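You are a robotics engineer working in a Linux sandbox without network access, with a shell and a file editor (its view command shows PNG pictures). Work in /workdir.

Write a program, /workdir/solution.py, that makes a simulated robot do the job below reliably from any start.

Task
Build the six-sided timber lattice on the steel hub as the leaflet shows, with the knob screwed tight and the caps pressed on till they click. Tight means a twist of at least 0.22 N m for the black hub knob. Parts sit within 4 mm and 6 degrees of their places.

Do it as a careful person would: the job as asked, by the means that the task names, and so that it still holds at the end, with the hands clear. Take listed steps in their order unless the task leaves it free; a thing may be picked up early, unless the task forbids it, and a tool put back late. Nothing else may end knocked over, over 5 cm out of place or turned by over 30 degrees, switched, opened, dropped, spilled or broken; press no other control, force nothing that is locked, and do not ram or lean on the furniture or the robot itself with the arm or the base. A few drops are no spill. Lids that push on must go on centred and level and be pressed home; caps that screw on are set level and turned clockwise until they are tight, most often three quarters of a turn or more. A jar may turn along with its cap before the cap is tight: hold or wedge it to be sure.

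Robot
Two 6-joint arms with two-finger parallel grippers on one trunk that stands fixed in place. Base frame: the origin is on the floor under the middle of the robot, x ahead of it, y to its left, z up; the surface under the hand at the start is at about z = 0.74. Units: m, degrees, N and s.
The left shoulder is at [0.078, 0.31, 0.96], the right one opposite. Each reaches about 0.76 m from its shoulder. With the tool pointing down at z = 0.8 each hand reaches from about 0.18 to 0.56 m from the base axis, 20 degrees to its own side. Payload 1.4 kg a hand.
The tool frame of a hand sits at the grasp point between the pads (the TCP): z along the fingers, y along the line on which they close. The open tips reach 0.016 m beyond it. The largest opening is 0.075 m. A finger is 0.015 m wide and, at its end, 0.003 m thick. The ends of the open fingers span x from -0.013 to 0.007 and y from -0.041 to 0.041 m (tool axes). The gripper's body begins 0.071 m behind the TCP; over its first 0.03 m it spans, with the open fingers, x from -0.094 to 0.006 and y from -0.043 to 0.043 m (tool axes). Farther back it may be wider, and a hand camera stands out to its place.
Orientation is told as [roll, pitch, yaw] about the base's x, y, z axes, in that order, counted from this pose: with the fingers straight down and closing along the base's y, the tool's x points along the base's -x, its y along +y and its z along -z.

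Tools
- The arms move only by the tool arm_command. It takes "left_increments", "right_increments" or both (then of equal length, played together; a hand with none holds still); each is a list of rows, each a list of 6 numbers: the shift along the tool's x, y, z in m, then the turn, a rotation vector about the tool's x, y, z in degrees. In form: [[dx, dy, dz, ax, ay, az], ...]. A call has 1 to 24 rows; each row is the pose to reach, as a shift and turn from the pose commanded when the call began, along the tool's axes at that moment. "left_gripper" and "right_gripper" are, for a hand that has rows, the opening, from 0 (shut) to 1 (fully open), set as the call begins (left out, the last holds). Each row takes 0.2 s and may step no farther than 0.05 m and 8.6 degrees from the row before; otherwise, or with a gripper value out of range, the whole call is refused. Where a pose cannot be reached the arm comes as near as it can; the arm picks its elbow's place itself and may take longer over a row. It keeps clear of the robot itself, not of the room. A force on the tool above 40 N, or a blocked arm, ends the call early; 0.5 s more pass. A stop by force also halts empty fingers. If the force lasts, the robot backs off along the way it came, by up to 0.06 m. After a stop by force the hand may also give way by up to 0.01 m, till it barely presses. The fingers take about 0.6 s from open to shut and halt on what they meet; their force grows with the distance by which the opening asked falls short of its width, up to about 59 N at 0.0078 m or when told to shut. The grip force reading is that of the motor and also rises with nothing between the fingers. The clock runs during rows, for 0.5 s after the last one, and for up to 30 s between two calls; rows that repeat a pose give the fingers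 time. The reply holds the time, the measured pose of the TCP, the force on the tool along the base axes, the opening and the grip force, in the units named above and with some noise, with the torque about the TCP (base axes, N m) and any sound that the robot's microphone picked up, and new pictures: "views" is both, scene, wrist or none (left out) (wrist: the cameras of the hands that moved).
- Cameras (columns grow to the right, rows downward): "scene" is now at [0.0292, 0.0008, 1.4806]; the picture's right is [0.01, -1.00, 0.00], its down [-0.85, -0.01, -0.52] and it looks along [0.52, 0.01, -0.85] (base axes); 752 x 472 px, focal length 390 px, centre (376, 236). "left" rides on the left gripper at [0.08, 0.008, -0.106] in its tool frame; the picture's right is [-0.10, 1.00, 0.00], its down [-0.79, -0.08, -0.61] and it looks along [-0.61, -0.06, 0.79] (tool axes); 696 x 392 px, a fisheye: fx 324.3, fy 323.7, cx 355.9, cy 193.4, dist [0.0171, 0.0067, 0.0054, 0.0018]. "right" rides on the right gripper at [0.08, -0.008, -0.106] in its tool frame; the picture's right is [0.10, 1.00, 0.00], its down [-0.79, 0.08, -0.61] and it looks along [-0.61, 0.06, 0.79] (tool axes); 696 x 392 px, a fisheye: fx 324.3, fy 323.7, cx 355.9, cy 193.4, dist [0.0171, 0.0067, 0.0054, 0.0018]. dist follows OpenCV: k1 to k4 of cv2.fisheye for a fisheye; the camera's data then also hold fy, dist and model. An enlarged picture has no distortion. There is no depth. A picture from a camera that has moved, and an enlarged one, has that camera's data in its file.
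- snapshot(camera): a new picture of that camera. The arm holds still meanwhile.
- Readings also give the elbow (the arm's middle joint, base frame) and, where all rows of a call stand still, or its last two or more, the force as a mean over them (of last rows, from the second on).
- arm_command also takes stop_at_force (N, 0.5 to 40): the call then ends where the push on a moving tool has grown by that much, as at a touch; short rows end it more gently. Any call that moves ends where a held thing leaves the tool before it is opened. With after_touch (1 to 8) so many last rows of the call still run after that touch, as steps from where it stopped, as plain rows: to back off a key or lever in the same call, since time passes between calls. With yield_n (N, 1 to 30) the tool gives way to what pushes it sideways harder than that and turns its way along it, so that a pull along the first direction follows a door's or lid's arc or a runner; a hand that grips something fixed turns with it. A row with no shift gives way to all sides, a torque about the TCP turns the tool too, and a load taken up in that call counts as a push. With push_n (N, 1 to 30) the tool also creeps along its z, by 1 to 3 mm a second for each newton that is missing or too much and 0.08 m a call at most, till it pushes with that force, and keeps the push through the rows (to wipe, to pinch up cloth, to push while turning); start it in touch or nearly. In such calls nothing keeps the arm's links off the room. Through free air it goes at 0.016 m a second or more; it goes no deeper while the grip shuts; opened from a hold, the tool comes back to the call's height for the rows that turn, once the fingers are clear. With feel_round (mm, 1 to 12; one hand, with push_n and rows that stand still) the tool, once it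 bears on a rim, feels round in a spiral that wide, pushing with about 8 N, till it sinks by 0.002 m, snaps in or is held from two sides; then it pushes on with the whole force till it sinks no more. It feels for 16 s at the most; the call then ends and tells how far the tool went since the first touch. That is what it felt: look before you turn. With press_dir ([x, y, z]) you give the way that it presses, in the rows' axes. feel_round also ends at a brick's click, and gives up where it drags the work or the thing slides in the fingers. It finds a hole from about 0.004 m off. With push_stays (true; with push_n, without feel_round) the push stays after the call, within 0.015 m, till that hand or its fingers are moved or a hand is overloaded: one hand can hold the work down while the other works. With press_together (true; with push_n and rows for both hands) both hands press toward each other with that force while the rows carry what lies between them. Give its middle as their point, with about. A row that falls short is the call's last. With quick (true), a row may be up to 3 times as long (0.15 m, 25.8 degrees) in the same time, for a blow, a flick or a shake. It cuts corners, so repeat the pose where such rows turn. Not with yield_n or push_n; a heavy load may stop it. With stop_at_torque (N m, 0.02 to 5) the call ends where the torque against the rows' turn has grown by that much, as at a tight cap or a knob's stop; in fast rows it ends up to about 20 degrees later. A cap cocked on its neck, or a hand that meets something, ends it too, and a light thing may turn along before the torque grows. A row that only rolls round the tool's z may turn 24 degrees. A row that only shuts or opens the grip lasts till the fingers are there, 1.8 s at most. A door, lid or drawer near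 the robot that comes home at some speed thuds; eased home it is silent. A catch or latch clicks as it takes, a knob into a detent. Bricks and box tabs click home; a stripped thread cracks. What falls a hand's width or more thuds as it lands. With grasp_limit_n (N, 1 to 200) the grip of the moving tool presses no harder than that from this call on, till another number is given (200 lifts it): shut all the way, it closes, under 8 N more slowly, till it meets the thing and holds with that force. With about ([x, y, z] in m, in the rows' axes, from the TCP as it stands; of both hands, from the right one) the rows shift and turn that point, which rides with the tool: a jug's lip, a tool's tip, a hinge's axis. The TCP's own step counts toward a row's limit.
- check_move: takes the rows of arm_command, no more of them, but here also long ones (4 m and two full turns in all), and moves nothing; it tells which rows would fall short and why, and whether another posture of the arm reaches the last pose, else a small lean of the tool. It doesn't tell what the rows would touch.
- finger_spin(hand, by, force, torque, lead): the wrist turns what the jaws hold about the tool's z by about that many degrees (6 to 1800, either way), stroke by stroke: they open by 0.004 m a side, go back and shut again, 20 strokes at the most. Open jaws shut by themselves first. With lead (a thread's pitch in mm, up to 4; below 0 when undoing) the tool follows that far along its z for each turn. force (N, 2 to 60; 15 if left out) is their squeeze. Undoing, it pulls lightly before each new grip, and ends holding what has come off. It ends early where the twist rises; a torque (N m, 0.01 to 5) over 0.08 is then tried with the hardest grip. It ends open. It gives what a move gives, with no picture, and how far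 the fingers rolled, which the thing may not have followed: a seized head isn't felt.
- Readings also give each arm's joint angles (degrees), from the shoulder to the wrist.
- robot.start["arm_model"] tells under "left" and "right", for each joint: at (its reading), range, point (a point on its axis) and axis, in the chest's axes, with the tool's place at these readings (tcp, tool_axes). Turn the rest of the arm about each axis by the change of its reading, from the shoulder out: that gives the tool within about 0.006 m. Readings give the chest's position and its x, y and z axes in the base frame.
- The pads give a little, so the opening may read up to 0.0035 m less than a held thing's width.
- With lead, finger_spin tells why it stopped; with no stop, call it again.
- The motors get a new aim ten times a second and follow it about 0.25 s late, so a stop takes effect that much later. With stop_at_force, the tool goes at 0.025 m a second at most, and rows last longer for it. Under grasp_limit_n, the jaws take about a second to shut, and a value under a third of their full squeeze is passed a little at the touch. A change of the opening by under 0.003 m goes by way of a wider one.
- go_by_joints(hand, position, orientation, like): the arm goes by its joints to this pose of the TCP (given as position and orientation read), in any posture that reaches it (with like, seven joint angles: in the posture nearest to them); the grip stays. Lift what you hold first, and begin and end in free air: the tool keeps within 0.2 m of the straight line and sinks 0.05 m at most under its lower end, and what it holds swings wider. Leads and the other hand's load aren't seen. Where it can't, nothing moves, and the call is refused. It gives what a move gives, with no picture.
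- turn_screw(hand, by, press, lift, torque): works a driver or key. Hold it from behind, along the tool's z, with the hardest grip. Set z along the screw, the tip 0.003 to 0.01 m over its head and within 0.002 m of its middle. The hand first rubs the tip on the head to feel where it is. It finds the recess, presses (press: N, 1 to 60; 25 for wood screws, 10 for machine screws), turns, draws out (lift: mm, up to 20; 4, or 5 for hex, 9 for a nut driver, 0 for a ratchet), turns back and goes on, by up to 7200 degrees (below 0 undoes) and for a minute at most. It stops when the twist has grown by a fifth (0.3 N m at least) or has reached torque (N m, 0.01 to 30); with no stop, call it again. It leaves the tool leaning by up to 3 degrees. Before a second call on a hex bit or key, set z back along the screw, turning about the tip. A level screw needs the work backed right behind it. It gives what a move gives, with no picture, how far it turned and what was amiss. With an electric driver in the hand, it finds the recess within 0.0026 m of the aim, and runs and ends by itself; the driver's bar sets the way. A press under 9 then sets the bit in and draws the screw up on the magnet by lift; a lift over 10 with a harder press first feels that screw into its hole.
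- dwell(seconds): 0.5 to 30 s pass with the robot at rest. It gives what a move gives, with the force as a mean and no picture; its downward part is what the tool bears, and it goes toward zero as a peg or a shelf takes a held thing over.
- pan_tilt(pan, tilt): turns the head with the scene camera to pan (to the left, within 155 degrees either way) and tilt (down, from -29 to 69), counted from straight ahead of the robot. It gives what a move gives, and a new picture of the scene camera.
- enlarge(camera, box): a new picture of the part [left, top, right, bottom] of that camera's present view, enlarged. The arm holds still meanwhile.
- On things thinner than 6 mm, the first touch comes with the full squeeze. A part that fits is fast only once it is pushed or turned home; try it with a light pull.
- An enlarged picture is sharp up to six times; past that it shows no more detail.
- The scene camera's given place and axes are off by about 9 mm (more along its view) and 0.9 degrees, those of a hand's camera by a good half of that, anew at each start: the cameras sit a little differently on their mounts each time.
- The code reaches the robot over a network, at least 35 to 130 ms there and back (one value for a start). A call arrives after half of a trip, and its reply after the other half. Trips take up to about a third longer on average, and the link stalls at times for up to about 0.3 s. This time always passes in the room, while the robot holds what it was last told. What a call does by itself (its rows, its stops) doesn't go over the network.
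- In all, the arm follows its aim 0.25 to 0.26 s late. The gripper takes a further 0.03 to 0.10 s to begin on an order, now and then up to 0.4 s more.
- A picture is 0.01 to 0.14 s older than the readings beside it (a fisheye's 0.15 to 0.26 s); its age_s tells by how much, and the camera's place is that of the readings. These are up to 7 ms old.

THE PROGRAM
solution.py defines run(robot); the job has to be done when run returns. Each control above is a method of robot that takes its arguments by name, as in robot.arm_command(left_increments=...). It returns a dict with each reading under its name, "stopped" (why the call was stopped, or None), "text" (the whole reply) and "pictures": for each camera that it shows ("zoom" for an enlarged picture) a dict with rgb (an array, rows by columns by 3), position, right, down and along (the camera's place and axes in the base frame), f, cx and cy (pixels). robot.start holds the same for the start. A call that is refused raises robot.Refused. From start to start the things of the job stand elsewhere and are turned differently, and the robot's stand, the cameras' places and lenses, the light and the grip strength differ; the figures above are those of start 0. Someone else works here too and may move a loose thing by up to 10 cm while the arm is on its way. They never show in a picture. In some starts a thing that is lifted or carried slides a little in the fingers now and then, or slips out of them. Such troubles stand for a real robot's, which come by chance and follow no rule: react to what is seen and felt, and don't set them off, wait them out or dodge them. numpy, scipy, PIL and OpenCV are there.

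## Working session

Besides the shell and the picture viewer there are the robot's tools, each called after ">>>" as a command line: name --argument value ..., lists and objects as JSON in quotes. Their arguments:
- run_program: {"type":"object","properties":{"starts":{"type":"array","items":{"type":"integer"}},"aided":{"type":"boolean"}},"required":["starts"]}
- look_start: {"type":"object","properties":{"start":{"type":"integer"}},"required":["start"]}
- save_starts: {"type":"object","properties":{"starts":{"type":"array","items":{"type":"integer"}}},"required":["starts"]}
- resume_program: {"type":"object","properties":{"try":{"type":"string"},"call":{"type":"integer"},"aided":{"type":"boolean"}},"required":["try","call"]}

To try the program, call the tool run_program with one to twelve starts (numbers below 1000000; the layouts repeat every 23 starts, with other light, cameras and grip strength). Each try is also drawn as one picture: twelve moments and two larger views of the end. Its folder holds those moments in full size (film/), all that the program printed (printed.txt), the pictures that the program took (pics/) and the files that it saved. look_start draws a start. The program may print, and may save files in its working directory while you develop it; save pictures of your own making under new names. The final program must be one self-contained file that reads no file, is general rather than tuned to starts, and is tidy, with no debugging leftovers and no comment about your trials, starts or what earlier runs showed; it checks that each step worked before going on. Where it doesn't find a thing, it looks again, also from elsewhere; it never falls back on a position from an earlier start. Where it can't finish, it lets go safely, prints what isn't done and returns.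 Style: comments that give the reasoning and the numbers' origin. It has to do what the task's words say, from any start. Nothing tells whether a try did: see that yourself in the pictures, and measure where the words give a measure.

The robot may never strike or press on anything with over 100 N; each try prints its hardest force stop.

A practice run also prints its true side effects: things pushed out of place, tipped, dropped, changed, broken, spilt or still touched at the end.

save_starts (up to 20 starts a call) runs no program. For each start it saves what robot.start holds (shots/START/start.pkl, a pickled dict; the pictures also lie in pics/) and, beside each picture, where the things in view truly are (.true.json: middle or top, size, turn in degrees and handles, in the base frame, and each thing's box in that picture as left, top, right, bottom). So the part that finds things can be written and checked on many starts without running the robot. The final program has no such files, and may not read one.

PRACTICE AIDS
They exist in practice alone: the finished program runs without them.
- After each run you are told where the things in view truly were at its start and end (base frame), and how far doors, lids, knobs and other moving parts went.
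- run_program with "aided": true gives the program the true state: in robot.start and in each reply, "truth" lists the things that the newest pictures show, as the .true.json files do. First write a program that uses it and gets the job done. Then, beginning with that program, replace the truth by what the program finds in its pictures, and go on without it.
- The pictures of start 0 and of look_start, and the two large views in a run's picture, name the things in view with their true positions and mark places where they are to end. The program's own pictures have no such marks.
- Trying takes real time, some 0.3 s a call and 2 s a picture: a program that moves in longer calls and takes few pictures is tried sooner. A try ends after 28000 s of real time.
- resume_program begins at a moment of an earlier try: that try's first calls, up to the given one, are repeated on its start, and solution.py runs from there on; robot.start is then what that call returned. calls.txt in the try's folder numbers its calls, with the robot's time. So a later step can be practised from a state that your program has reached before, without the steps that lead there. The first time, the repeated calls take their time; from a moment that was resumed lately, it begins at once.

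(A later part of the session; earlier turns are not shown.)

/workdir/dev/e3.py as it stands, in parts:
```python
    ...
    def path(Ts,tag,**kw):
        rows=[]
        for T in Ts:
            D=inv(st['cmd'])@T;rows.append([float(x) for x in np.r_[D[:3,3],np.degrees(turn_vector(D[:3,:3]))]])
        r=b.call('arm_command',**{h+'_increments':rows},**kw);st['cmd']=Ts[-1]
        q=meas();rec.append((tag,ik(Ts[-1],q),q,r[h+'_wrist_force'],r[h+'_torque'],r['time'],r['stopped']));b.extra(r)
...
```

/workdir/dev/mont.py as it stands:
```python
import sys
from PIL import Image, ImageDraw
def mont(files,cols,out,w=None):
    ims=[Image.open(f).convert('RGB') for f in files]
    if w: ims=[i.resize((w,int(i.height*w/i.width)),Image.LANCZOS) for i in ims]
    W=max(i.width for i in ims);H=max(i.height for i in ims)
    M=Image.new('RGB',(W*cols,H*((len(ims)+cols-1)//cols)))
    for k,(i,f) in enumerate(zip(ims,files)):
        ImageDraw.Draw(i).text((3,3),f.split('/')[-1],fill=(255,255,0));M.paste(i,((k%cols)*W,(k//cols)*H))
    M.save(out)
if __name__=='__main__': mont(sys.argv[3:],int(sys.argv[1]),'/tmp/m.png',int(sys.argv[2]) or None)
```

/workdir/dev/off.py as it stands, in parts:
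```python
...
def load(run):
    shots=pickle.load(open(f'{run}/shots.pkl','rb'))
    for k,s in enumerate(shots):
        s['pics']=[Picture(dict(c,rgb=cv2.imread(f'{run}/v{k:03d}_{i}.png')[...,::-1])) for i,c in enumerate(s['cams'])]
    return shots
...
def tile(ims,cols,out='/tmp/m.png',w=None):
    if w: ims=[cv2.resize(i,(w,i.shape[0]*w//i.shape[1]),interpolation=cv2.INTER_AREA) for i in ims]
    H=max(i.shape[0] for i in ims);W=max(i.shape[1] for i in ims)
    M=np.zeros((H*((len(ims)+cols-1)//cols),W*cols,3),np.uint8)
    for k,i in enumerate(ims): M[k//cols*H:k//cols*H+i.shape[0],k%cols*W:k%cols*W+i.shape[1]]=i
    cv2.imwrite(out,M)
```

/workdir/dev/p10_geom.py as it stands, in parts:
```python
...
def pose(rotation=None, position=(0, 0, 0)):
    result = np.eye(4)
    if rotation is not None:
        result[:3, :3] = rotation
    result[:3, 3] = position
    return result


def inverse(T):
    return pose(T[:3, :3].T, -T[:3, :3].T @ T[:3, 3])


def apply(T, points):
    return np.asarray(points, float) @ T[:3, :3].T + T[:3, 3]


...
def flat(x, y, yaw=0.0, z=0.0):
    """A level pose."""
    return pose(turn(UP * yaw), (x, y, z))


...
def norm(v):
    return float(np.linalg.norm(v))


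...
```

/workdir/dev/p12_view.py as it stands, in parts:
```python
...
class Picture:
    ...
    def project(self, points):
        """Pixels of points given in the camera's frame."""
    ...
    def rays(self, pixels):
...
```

```bash
cd /workdir; python3 dev/mont.py 3 600 $(for s in 0 2 3 4 5 6 7 8 9 10 11 1; do echo runs/008_start$s/v004_0.png; done)
```

```text
(no output)
```

View /tmp/m.png

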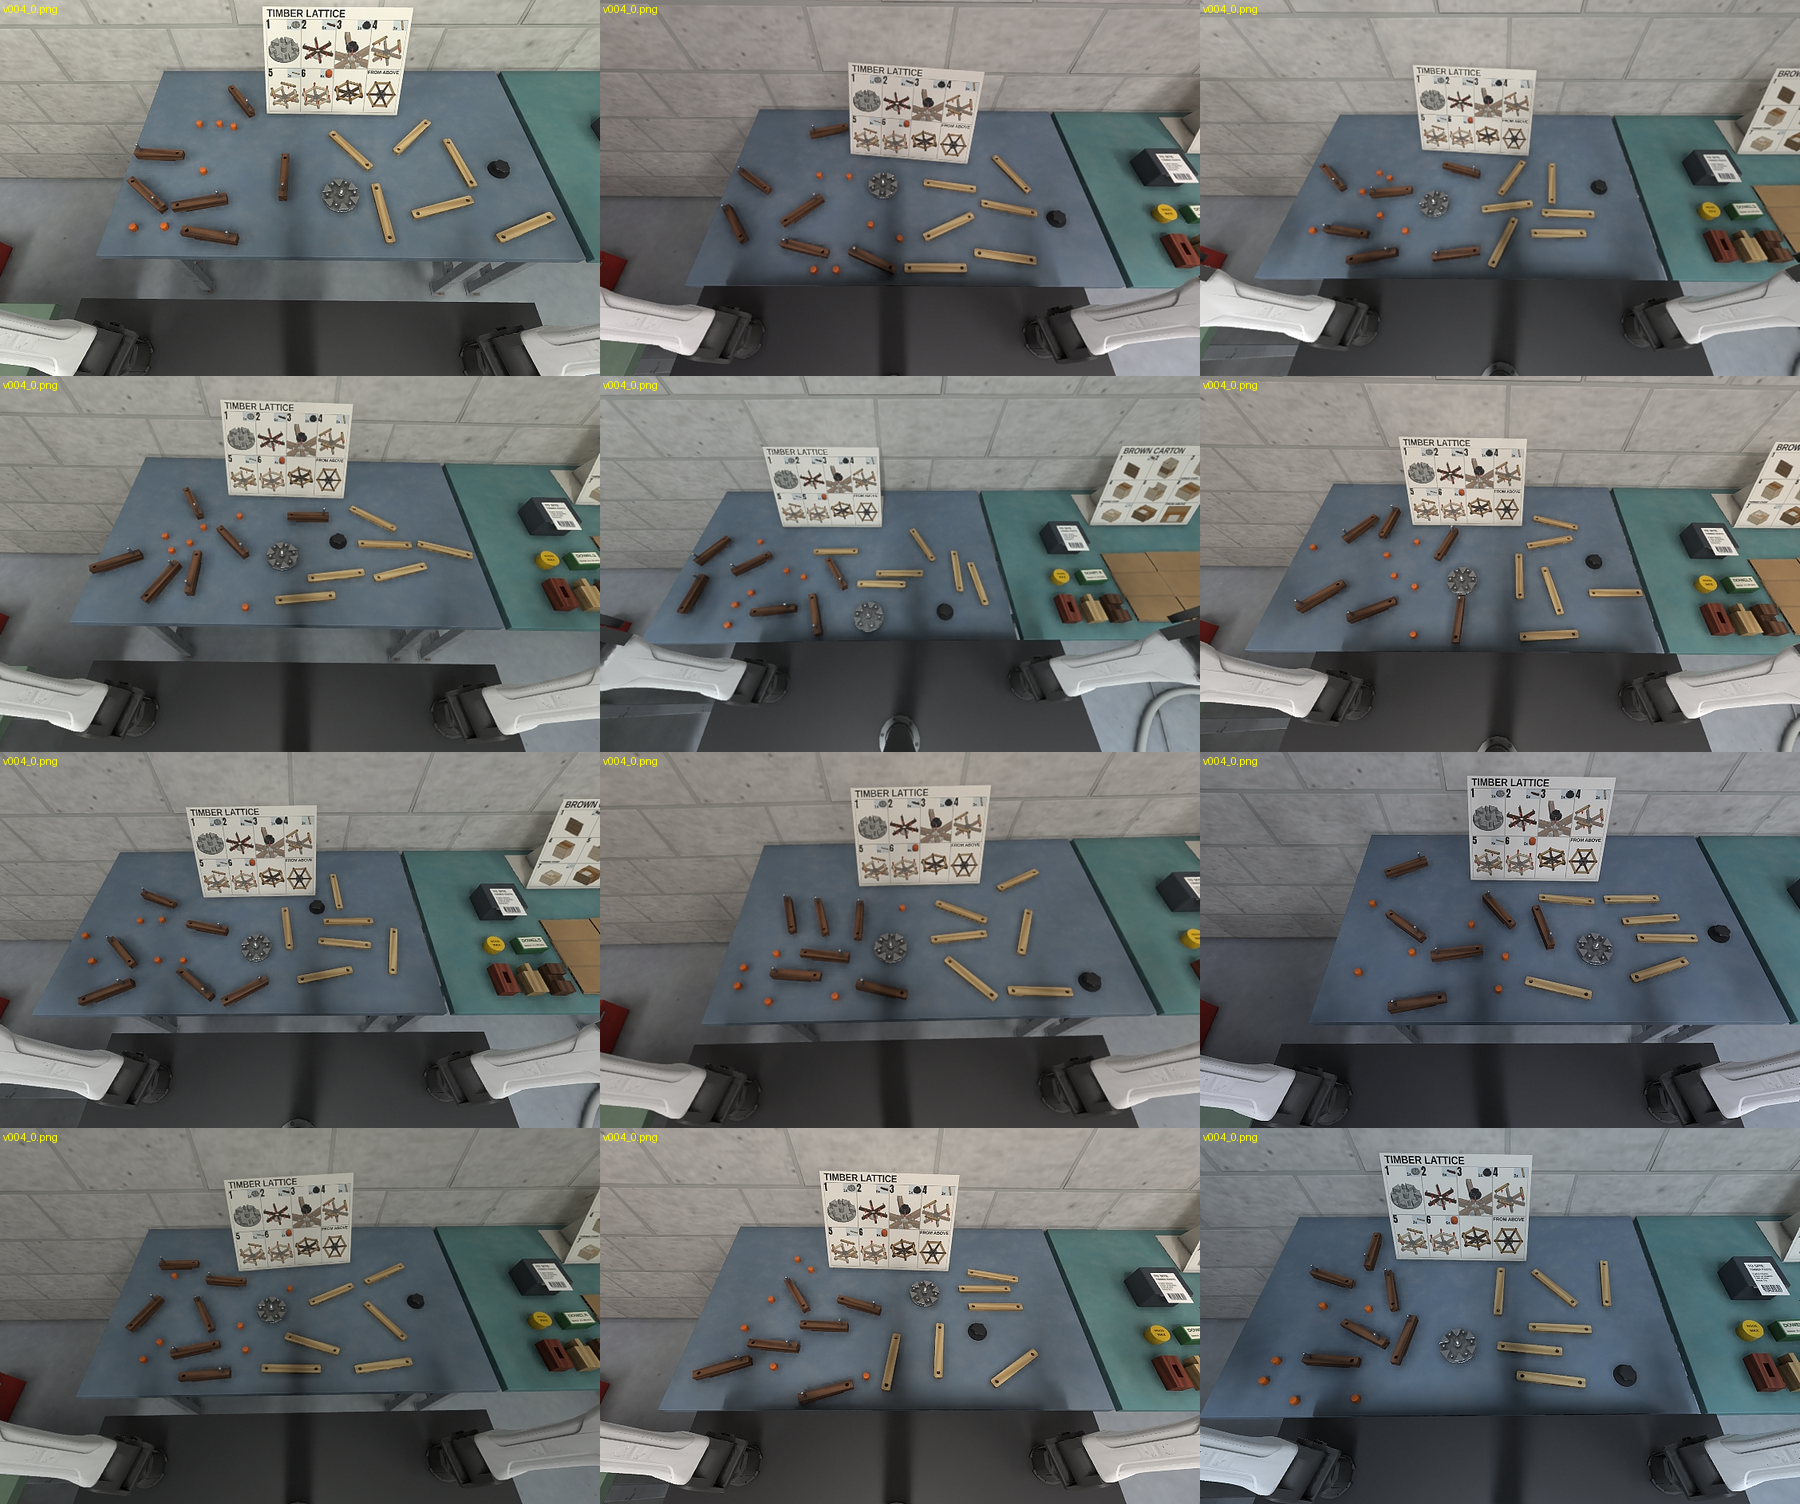

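```bash
cd /workdir; cat > /tmp/pr.py <<'E'
import pickle,re,numpy as np,sys,collections
sys.path.insert(0,'dev')
from off import *
D=[];why=collections.Counter()
for s in range(12):
    for h,Ts,text in pickle.load(open(f'runs/008_start{s}/probe.pkl','rb')):
        m=re.findall(r"\(row (\d+): ([^;]*); short by ([\d.]+) m and ([\d.]+) deg",text)
        why[m[0][1] if m else text[:40]]+=1
        if m and 'body' in m[0][1] and int(m[0][0])>1:
            T=Ts[int(m[0][0])-1].copy();T[0,3]+=float(m[0][2])
            if h=='right': T=np.diag([1,-1,1,1])@T@np.diag([1,-1,1,1])
            D.append(T)
print(why);D=np.array(D);pickle.dump(D,open('/tmp/D.pkl','wb'))
import matplotlib;matplotlib.use('Agg');import matplotlib.pyplot as plt
f,a=plt.subplots(2,3,figsize=(18,10));a=a.ravel()
yaw=np.degrees(np.arctan2(-D[:,1,0],-D[:,0,0]));vert=D[:,2,2]<-.999
for k,z in enumerate((.757,.77,.8,.85,.9)):
    m=vert&(abs(D[:,2,3]-z)<.001);c=a[k].scatter(yaw[m],D[m,0,3],c=D[m,1,3],cmap='jet',vmin=-.15,vmax=.6);a[k].set_title(z);a[k].grid()
m=~vert;a[5].scatter((D[m,0,3]-.166*D[m,0,2]-.044*D[m,0,0]),(D[m,2,3]-.166*D[m,2,2]-.044*D[m,2,0]),c=D[m,1,3],cmap='jet',vmin=-.15,vmax=.6);a[5].grid()
plt.colorbar(c);plt.tight_layout();plt.savefig('/tmp/m.png',dpi=70)
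E
python3 /tmp/pr.py
```

```text
Counter({"the arm would meet the robot's body": 443, 'every row is in reach': 162, 'the arm would meet the other arm': 63, 'joint 4 at its end (1 is at the shoulder)': 25, "the arm can't take that pose from this posture": 19, 'joint 6 at its end (1 is at the shoulder)': 8})Traceback (most recent call last):
  File "/tmp/pr.py", line 14, in <module>
    import matplotlib;matplotlib.use('Agg');import matplotlib.pyplot as plt
    ^^^^^^^^^^^^^^^^^
ModuleNotFoundError: No module named 'matplotlib'
```

View /tmp/m.png

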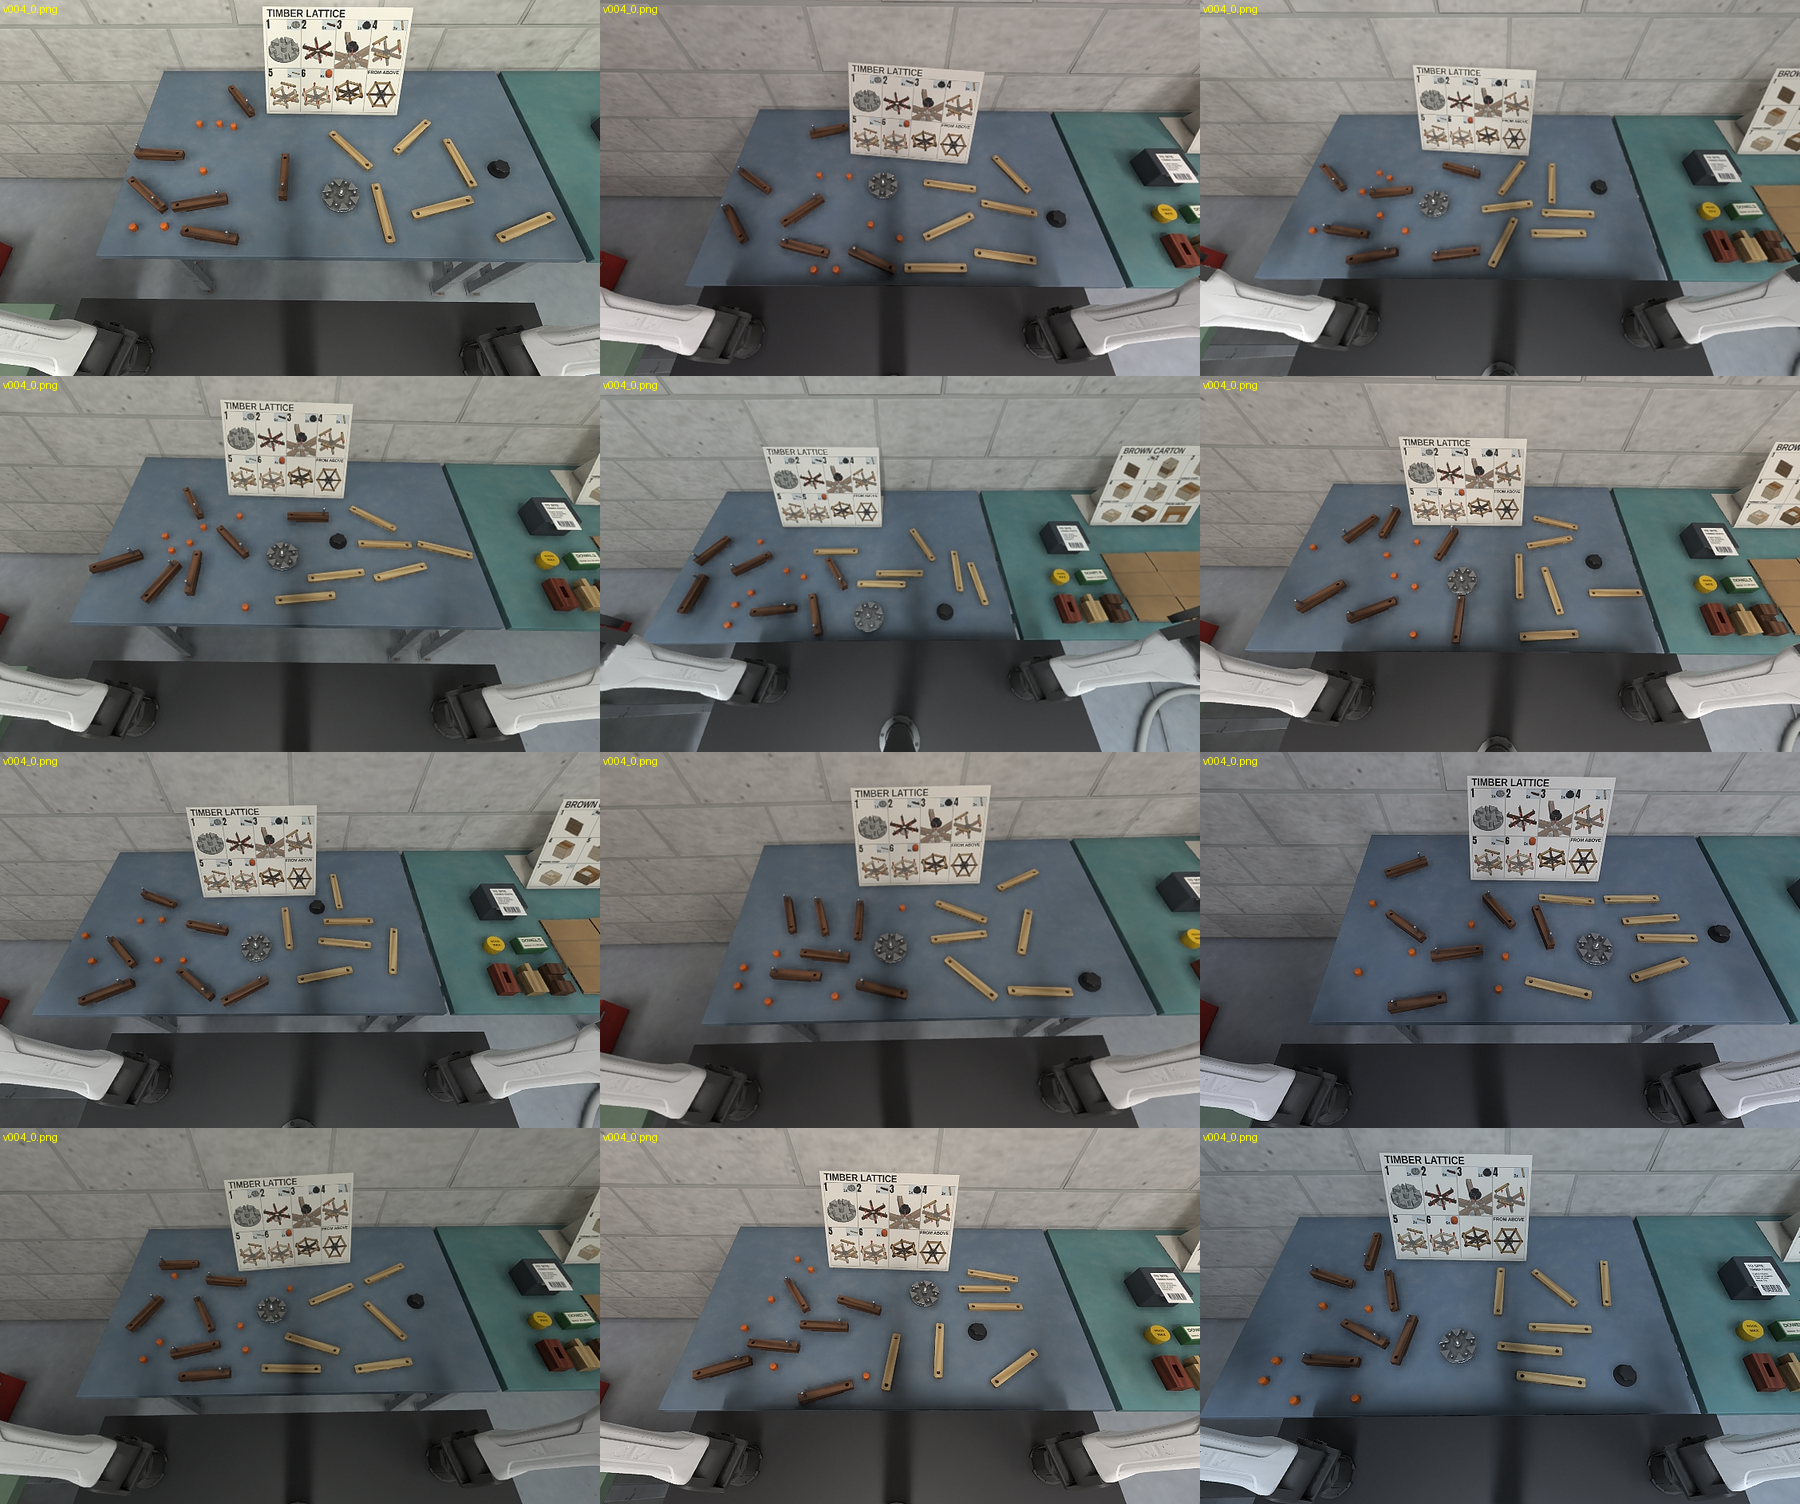

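```bash
cd /workdir; cat > /tmp/pr2.py <<'E'
import pickle,numpy as np
from scipy.optimize import least_squares
np.set_printoptions(precision=3,suppress=True,linewidth=170)
D=pickle.load(open('/tmp/D.pkl','rb'))
yaw=np.degrees(np.arctan2(-D[:,1,0],-D[:,0,0]));vert=D[:,2,2]<-.999
for z in(.757,.8,.85,.9):
    m=np.flatnonzero(vert&(abs(D[:,2,3]-z)<.001)&(D[:,1,3]<.38));m=m[np.argsort(yaw[m])]
    print(z,' '.join('%d:%d'%(yaw[i],D[i,0,3]*1000) for i in m))
def gap(x):
    S=np.r_[[[-.044,0,-.166,x[4]]],x[5:].reshape(-1,4)];P=np.einsum('nij,kj->nki',D[:,:3,:3],S[:,:3])+D[:,None,:3,3]
    d=np.stack([P[...,0]-x[0],abs(P[...,1])-x[1],abs(P[...,2]-x[2])-x[3]],-1)
    return (np.linalg.norm(np.maximum(d,0),axis=-1)+np.minimum(d.max(-1),0)-S[:,3]).min(1)
x0=np.r_[.11,.4,.89,.02,.05,-.044,0,-.11,.05,-.044,0,-.07,.06,.08,0,-.11,.02,-.02,0,-.02,.03]
r=least_squares(lambda x:np.r_[gap(x),(x-x0)*.05],x0,loss='soft_l1',f_scale=.003);print(r.x[:5],r.x[5:].reshape(-1,4));g=gap(r.x);print(np.percentile(g,[0,2,10,50,90,98,100]))
for i in np.argsort(-g)[:8]: print(g[i].round(3),D[i,:3,3],yaw[i].round(),D[i,:3,2])
E
python3 /tmp/pr2.py
```

```text
0.757 -153:264 -134:257 -114:238 -111:235 -109:234 -107:230 -104:226 -103:225 -103:225 -103:225 -95:215 -75:205 -71:204 -68:204 -67:206 -66:206 -65:204 -62:204 -62:204 -60:203 -59:203 -57:202 -57:202 -55:203 -54:201 -47:198 -39:194 -32:191 -30:190 -24:188 -22:196 -8:176 3:201 12:178 20:183 27:188 28:188 35:191 35:192 43:195 44:195 45:196 70:204 79:205
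0.8 -148:263 -139:259 -137:259 -121:245 -120:244 -110:233 -105:226 -80:204 -80:204 -77:204 -77:204 -70:204 -68:204 -63:203 -62:203 -62:204 -60:203 -57:203 -53:201 -52:201 -51:200 -48:199 -40:196 -39:195 -39:194 -35:193 -33:192 -28:189 -24:186 -18:183 -18:183 -11:178 -7:175 -7:176 -2:192 0:170 1:172 3:177 11:178 17:181 17:180 21:184 22:184 23:208 28:187 31:204 32:190 35:191 37:193 39:204 41:194 46:196 68:204 74:204
0.85 -140:196 -127:196 -125:195 -114:193 -107:192 -106:192 -103:191 -101:189 -99:188 -97:188 -92:186 -85:186 -82:186 -80:186 -79:185 -69:185 -58:187 -53:185 -50:185 -46:184 -46:184 -36:181 -34:183 -33:188 -27:179 -23:179 -18:179 -11:173 -8:174 -6:172 -5:174 -5:173 0:206 1:172 1:171 11:217 18:186 21:222 24:186 24:179 26:221 27:179 28:180 29:181 33:181 35:183 39:183 43:208 45:184 52:200 57:187 87:185 89:185
0.9 -100:158 -88:163 -30:154 -26:165 -25:174 -24:195 -21:201 -11:143 -7:143 -2:83 2:120 4:211 6:129 7:208 12:84 15:163 16:146 18:147 19:185 19:117 25:199 26:204 40:158 52:110 53:170 56:170 61:163 62:149 73:167 75:159 85:136 100:167 111:145
[ 0.32   0.561  0.92  -0.039  0.042] [[-0.06  -0.015 -0.145  0.044]
 [-0.046  0.001 -0.115  0.04 ]
 [ 0.035  0.033 -0.135  0.054]
 [-0.008  0.004 -0.045  0.064]]
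[-0.014 -0.005 -0.001 -0.     0.002  0.006  0.01 ]
0.01 [0.229 0.387 0.757] 114.0 [ 0.165 -0.372 -0.914]
0.01 [ 0.231 -0.002  0.757] -103.0 [ 0.088  0.379 -0.921]
0.01 [0.224 0.42  0.757] 123.0 [ 0.213 -0.325 -0.922]
0.009 [0.178 0.287 0.757] -37.0 [-0.29   0.217 -0.932]
0.009 [0.203 0.183 0.757] -81.0 [-0.054  0.346 -0.937]
0.008 [0.17  0.312 0.757] 17.0 [-0.277 -0.086 -0.957]
0.008 [ 0.168 -0.047  0.757] 15.0 [-0.275 -0.075 -0.959]
0.008 [0.171 0.204 0.757] 19.0 [-0.265 -0.089 -0.96 ]
```

```bash
cd /workdir; cat > /tmp/col.py <<'E'
import sys;sys.path.insert(0,'dev')
from off import *
ims=[]
for s in (2,9,5,0):
    S=load(f'runs/008_start{s}')
    for p in (S[4]['pics'][0],S[1]['pics'][0]):
        c=np.log(p.colour+6)
        u=c[...,0]-c[...,2];v=c[...,1]-(c[...,0]+c[...,2])/2;L=c.mean(2)
        yy,xx=np.mgrid[:p.height,:p.width];r=p.rays(np.dstack([xx,yy]))@p.pose[:3,:3].T;g=p.pose[:3,3]+r*((.74-p.pose[2,3])/r[...,2:])
        m=(g[...,0]>.3)&(g[...,0]<.6)&(abs(g[...,1])<.35)&(r[...,2]<0)&(u<np.percentile(u,60))
        u0,v0,L0=[np.median(a[m]) for a in(u,v,L)];print(s,u0,v0,L0)
        ims.append(np.dstack([(u-u0)*120+30,(v-v0)*400+128,(L-L0)*100+150]).clip(0,255).astype(np.uint8)[...,::-1] if 0 else np.hstack([cv2.applyColorMap(((u-u0)*150+40).clip(0,255).astype(np.uint8),cv2.COLORMAP_TURBO)]))
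        ims.append(p.rgb[...,::-1])
tile(ims,4,w=480)
E
python3 /tmp/col.py
```

```text
2 -0.19277239 -0.0038454533 4.628252
2 -0.16926289 -0.0023713112 4.614338
9 -0.3069067 -0.0073595047 4.537317
9 -0.23884416 -0.013390541 4.3467875
5 -0.25004864 0.02236557 4.6228604
5 -0.21794558 0.032164812 4.4754143
0 -0.19784069 0.029310703 4.745585
0 -0.1962192 0.023184061 4.4902573
```

View /tmp/m.png

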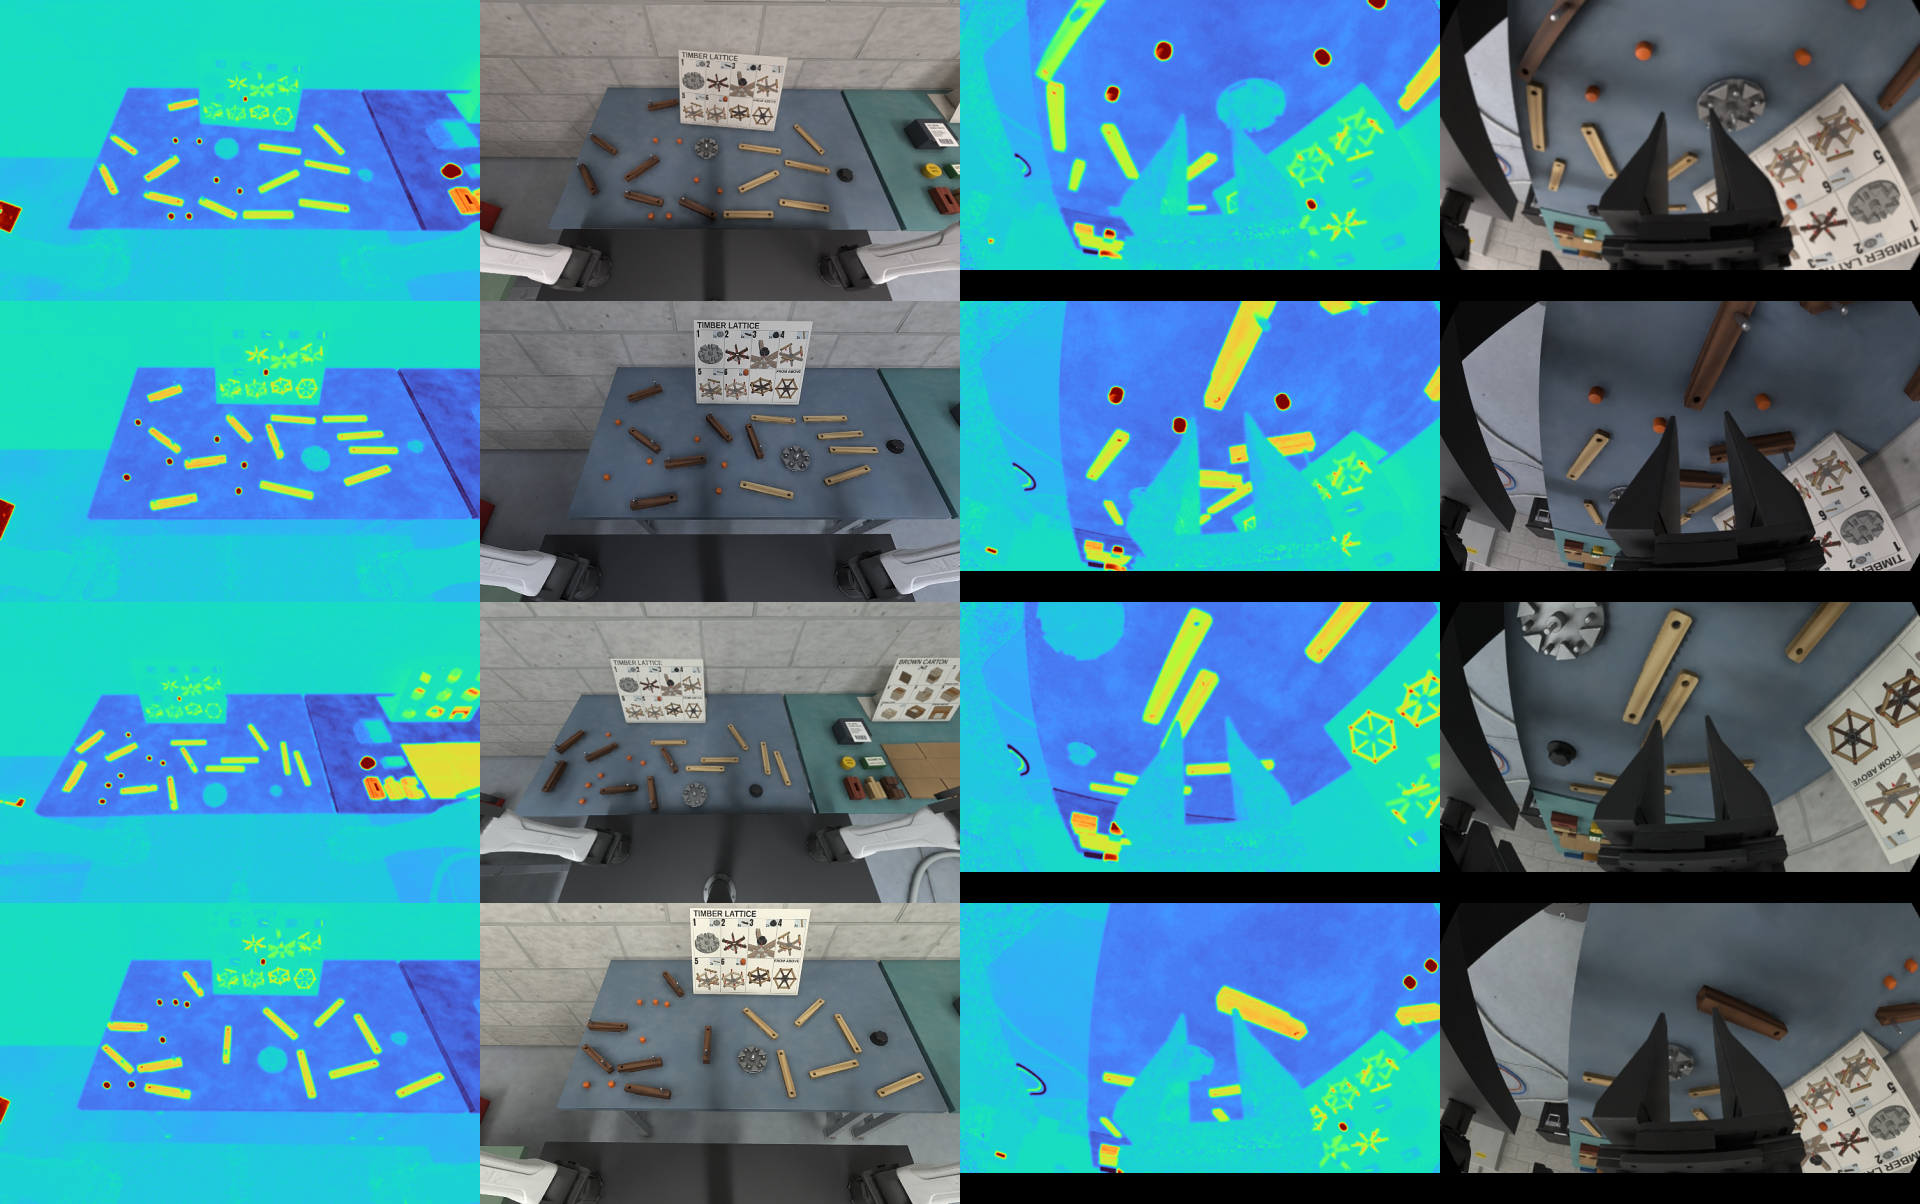

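```bash
cd /workdir; cat > /tmp/col2.py <<'E'
import sys;sys.path.insert(0,'dev')
from off import *
from scipy import ndimage
for s in range(12):
    S=load(f'runs/008_start{s}');p=S[4]['pics'][0]
    c=np.log(p.colour+6)
    u=c[...,0]-c[...,2];v=c[...,1]-(c[...,0]+c[...,2])/2;L=c.mean(2)
    yy,xx=np.mgrid[:p.height,:p.width];r=p.rays(np.dstack([xx,yy]))@p.pose[:3,:3].T;g=p.pose[:3,3]+r*((.74-p.pose[2,3])/r[...,2:])
    m=(g[...,0]>.3)&(g[...,0]<.6)&(abs(g[...,1])<.35)&(r[...,2]<0)
    u0,v0,L0=[np.median(a[m]) for a in(u,v,L)];u-=u0;v-=v0;L-=L0
    bench=(u<.085)&(v<.06);lab,n=ndimage.label(ndimage.binary_opening(bench,iterations=2));b=lab==np.bincount(lab[m&(lab>0)]).argmax()
    G=g[b];F=ndimage.binary_fill_holes(b);lab,n=ndimage.label(ndimage.binary_erosion(F&~b));o={}
    for k in range(1,n+1):
        mk=lab==k
        if mk.sum()<8: continue
        core=ndimage.binary_erosion(mk,iterations=2)
        if not core.any(): core=mk
        U,V,LL=[np.median(a[core]) for a in(u,v,L)]
        kind='cap' if mk.sum()<130 else 'grey' if U<.33 and LL>-.5 else 'knob' if U<.33 else 'lath' if V>0.02 else 'spoke'
        o.setdefault(kind,[]).append((U,V,LL))
    print(s,'f%.0f'%p.focal[0],'bench x %.2f %.2f y %.2f %.2f'%(*np.percentile(G[:,0],[.3,99.7]),*np.percentile(G[:,1],[.3,99.7])),'bu %.2f %.2f bv %.2f'%(*np.percentile(u[b],[1,99]),np.percentile(v[b],99)),'teal v %.2f'%np.percentile(v,99))
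    print('    ',' '.join('%s%d %s %s'%(k,len(a),np.min(a,0).round(2),np.max(a,0).round(2)) if len(a)>1 else '%s %s'%(k,np.round(a[0],2)) for k,a in sorted(o.items())))
# leaflet
from scipy.optimize import least_squares
for s,px in((0,[(267,113),(397,115),(411,9),(263,6)]),(2,[(249,156),(368,163),(384,71),(249,63)]),(9,[(271,128),(399,128),(416,26),(267,24)])):
    p=load(f'runs/008_start{s}')[4]['pics'][0];px=np.array(px)*752/600
    def f(x):
        T=flat(x[0],x[1],x[2],.74);w,h,t=x[3:6];P=np.array([(0,w,0),(0,-w,0),(h*np.sin(t),-w,h*np.cos(t)),(h*np.sin(t),w,h*np.cos(t))])
        return (p.project(apply(inverse(p.pose)@T,P))-px).ravel()
    r=least_squares(f,[.7,0,0,.2,.3,.3]);print(s,r.x,abs(r.fun).max())
E
python3 /tmp/col2.py
```

```text
0 f390 bench x 0.28 0.99 y -0.71 0.50 bu -0.04 0.06 bv 0.01 teal v 0.15
     cap5 [ 1.53 -0.01 -0.12] [ 1.6   0.02 -0.03] grey [ 0.22 -0.01 -0.2 ] knob [ 0.19 -0.02 -0.88] lath6 [0.67 0.07 0.19] [0.72 0.08 0.32] spoke4 [ 0.73 -0.05 -0.5 ] [ 1.54 -0.   -0.16]
1 f366 bench x 0.20 0.93 y -0.50 0.75 bu -0.05 0.06 bv 0.02 teal v 0.16
     cap2 [ 1.58  0.01 -0.32] [ 1.66  0.02 -0.15] grey [ 0.21 -0.01 -0.18] knob [ 0.18 -0.02 -0.75] lath6 [0.68 0.06 0.08] [0.74 0.07 0.25] spoke10 [ 0.75 -0.05 -0.81] [ 1.66  0.02 -0.22]
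2 f330 bench x 0.18 0.86 y -0.61 0.58 bu -0.05 0.07 bv 0.01 teal v 0.15
     cap6 [ 1.33 -0.07 -0.29] [ 1.45 -0.04 -0.05] grey [ 0.23 -0.   -0.25] knob [ 0.19 -0.02 -0.76] lath6 [0.66 0.06 0.1 ] [0.72 0.07 0.3 ] spoke3 [ 0.7  -0.05 -0.61] [ 0.8  -0.05 -0.41]
3 f308 bench x 0.18 0.86 y -0.48 0.70 bu -0.05 0.07 bv 0.01 teal v 0.15
     cap3 [ 1.33 -0.06 -0.15] [ 1.44 -0.04 -0.  ] grey [ 0.22 -0.01 -0.18] knob [ 0.19 -0.02 -0.81] lath4 [ 0.66  0.06 -0.09] [0.7  0.07 0.25] spoke7 [ 0.72 -0.08 -0.73] [ 1.28 -0.05 -0.16]
4 f351 bench x 0.28 0.99 y -0.56 0.63 bu -0.05 0.07 bv 0.01 teal v 0.15
     cap6 [ 1.38 -0.06 -0.18] [ 1.46 -0.04 -0.06] grey [ 0.23 -0.01 -0.26] knob [ 0.19 -0.02 -0.83] lath4 [0.67 0.06 0.07] [0.72 0.07 0.28] spoke5 [ 0.74 -0.05 -0.63] [ 0.81 -0.04 -0.44]
5 f281 bench x 0.19 0.90 y -0.38 0.83 bu -0.05 0.07 bv 0.01 teal v 0.15
     cap6 [ 1.26 -0.09 -0.16] [ 1.42 -0.06 -0.01] grey [ 0.21 -0.01 -0.06] knob [ 0.19 -0.02 -0.8 ] lath4 [0.65 0.05 0.1 ] [0.7  0.07 0.24] spoke5 [ 0.7  -0.06 -0.85] [ 0.76  0.01 -0.15]
6 f307 bench x 0.19 0.90 y -0.48 0.74 bu -0.05 0.07 bv 0.01 teal v 0.15
     cap6 [ 1.37 -0.06 -0.26] [ 1.47 -0.04 -0.02] grey [ 0.22 -0.01 -0.27] knob [ 0.19 -0.02 -0.79] lath5 [0.66 0.06 0.09] [0.72 0.07 0.27] spoke4 [ 0.77 -0.05 -0.68] [ 0.81 -0.05 -0.6 ]
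7 f321 bench x 0.23 0.94 y -0.43 0.77 bu -0.05 0.07 bv 0.01 teal v 0.15
     cap5 [ 1.4  -0.05 -0.33] [ 1.57 -0.01 -0.15] grey [ 0.22 -0.01 -0.18] knob [ 0.19 -0.01 -0.87] lath6 [0.66 0.06 0.08] [0.73 0.07 0.33] spoke6 [ 0.73 -0.05 -0.59] [ 0.81 -0.05 -0.41]
8 f348 bench x 0.23 0.96 y -0.69 0.53 bu -0.05 0.06 bv 0.02 teal v 0.15
     cap6 [ 1.41 -0.05 -0.15] [ 1.55 -0.02 -0.02] grey [ 0.22 -0.   -0.21] knob [ 0.18 -0.02 -0.74] lath6 [0.67 0.07 0.21] [0.72 0.07 0.31] spoke6 [ 0.76 -0.05 -0.66] [ 0.81 -0.05 -0.4 ]
9 f373 bench x 0.24 0.95 y -0.73 0.48 bu -0.05 0.06 bv 0.02 teal v 0.15
     cap6 [ 1.44 -0.03 -0.2 ] [ 1.63  0.02 -0.04] grey [ 0.22 -0.   -0.15] knob [ 0.18 -0.02 -0.99] lath5 [0.69 0.07 0.17] [0.74 0.07 0.3 ] spoke6 [ 0.75 -0.05 -0.58] [ 0.82 -0.03 -0.25]
10 f324 bench x 0.22 0.93 y -0.57 0.64 bu -0.05 0.07 bv 0.01 teal v 0.16
     cap5 [ 1.45 -0.04 -0.23] [ 1.56 -0.02 -0.02] grey [ 0.22 -0.01 -0.25] knob [ 0.17 -0.02 -0.85] lath6 [0.67 0.06 0.04] [0.72 0.07 0.29] spoke6 [ 0.75 -0.06 -0.66] [ 0.83 -0.05 -0.45]
11 f335 bench x 0.19 0.91 y -0.58 0.65 bu -0.04 0.07 bv 0.01 teal v 0.15
     cap6 [ 1.37 -0.04 -0.21] [ 1.54  0.   -0.07] grey [ 0.23 -0.01 -0.23] knob [ 0.19 -0.02 -0.77] lath5 [ 0.66  0.06 -0.07] [0.73 0.07 0.3 ] spoke6 [ 0.75 -0.05 -0.59] [ 0.8  -0.05 -0.41]
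0 [ 0.7799 -0.105  -0.023   0.2144  0.3057  0.6056] 0.7397679827060237
2 [ 0.6113 -0.0326 -0.095   0.2123  0.3004  0.6408] 1.194430708342054
9 [ 0.7269 -0.119  -0.0115  0.2145  0.3031  0.5304] 0.6855343939624987
```

```bash
cd /workdir; python3 dev/mont.py 3 620 runs/007_start2/v000_1.png runs/007_start2/v002_1.png runs/007_start2/v003_1.png runs/008_start5/v002_1.png runs/008_start5/v003_1.png runs/008_start9/v001_1.png
```

```text
(no output)
```

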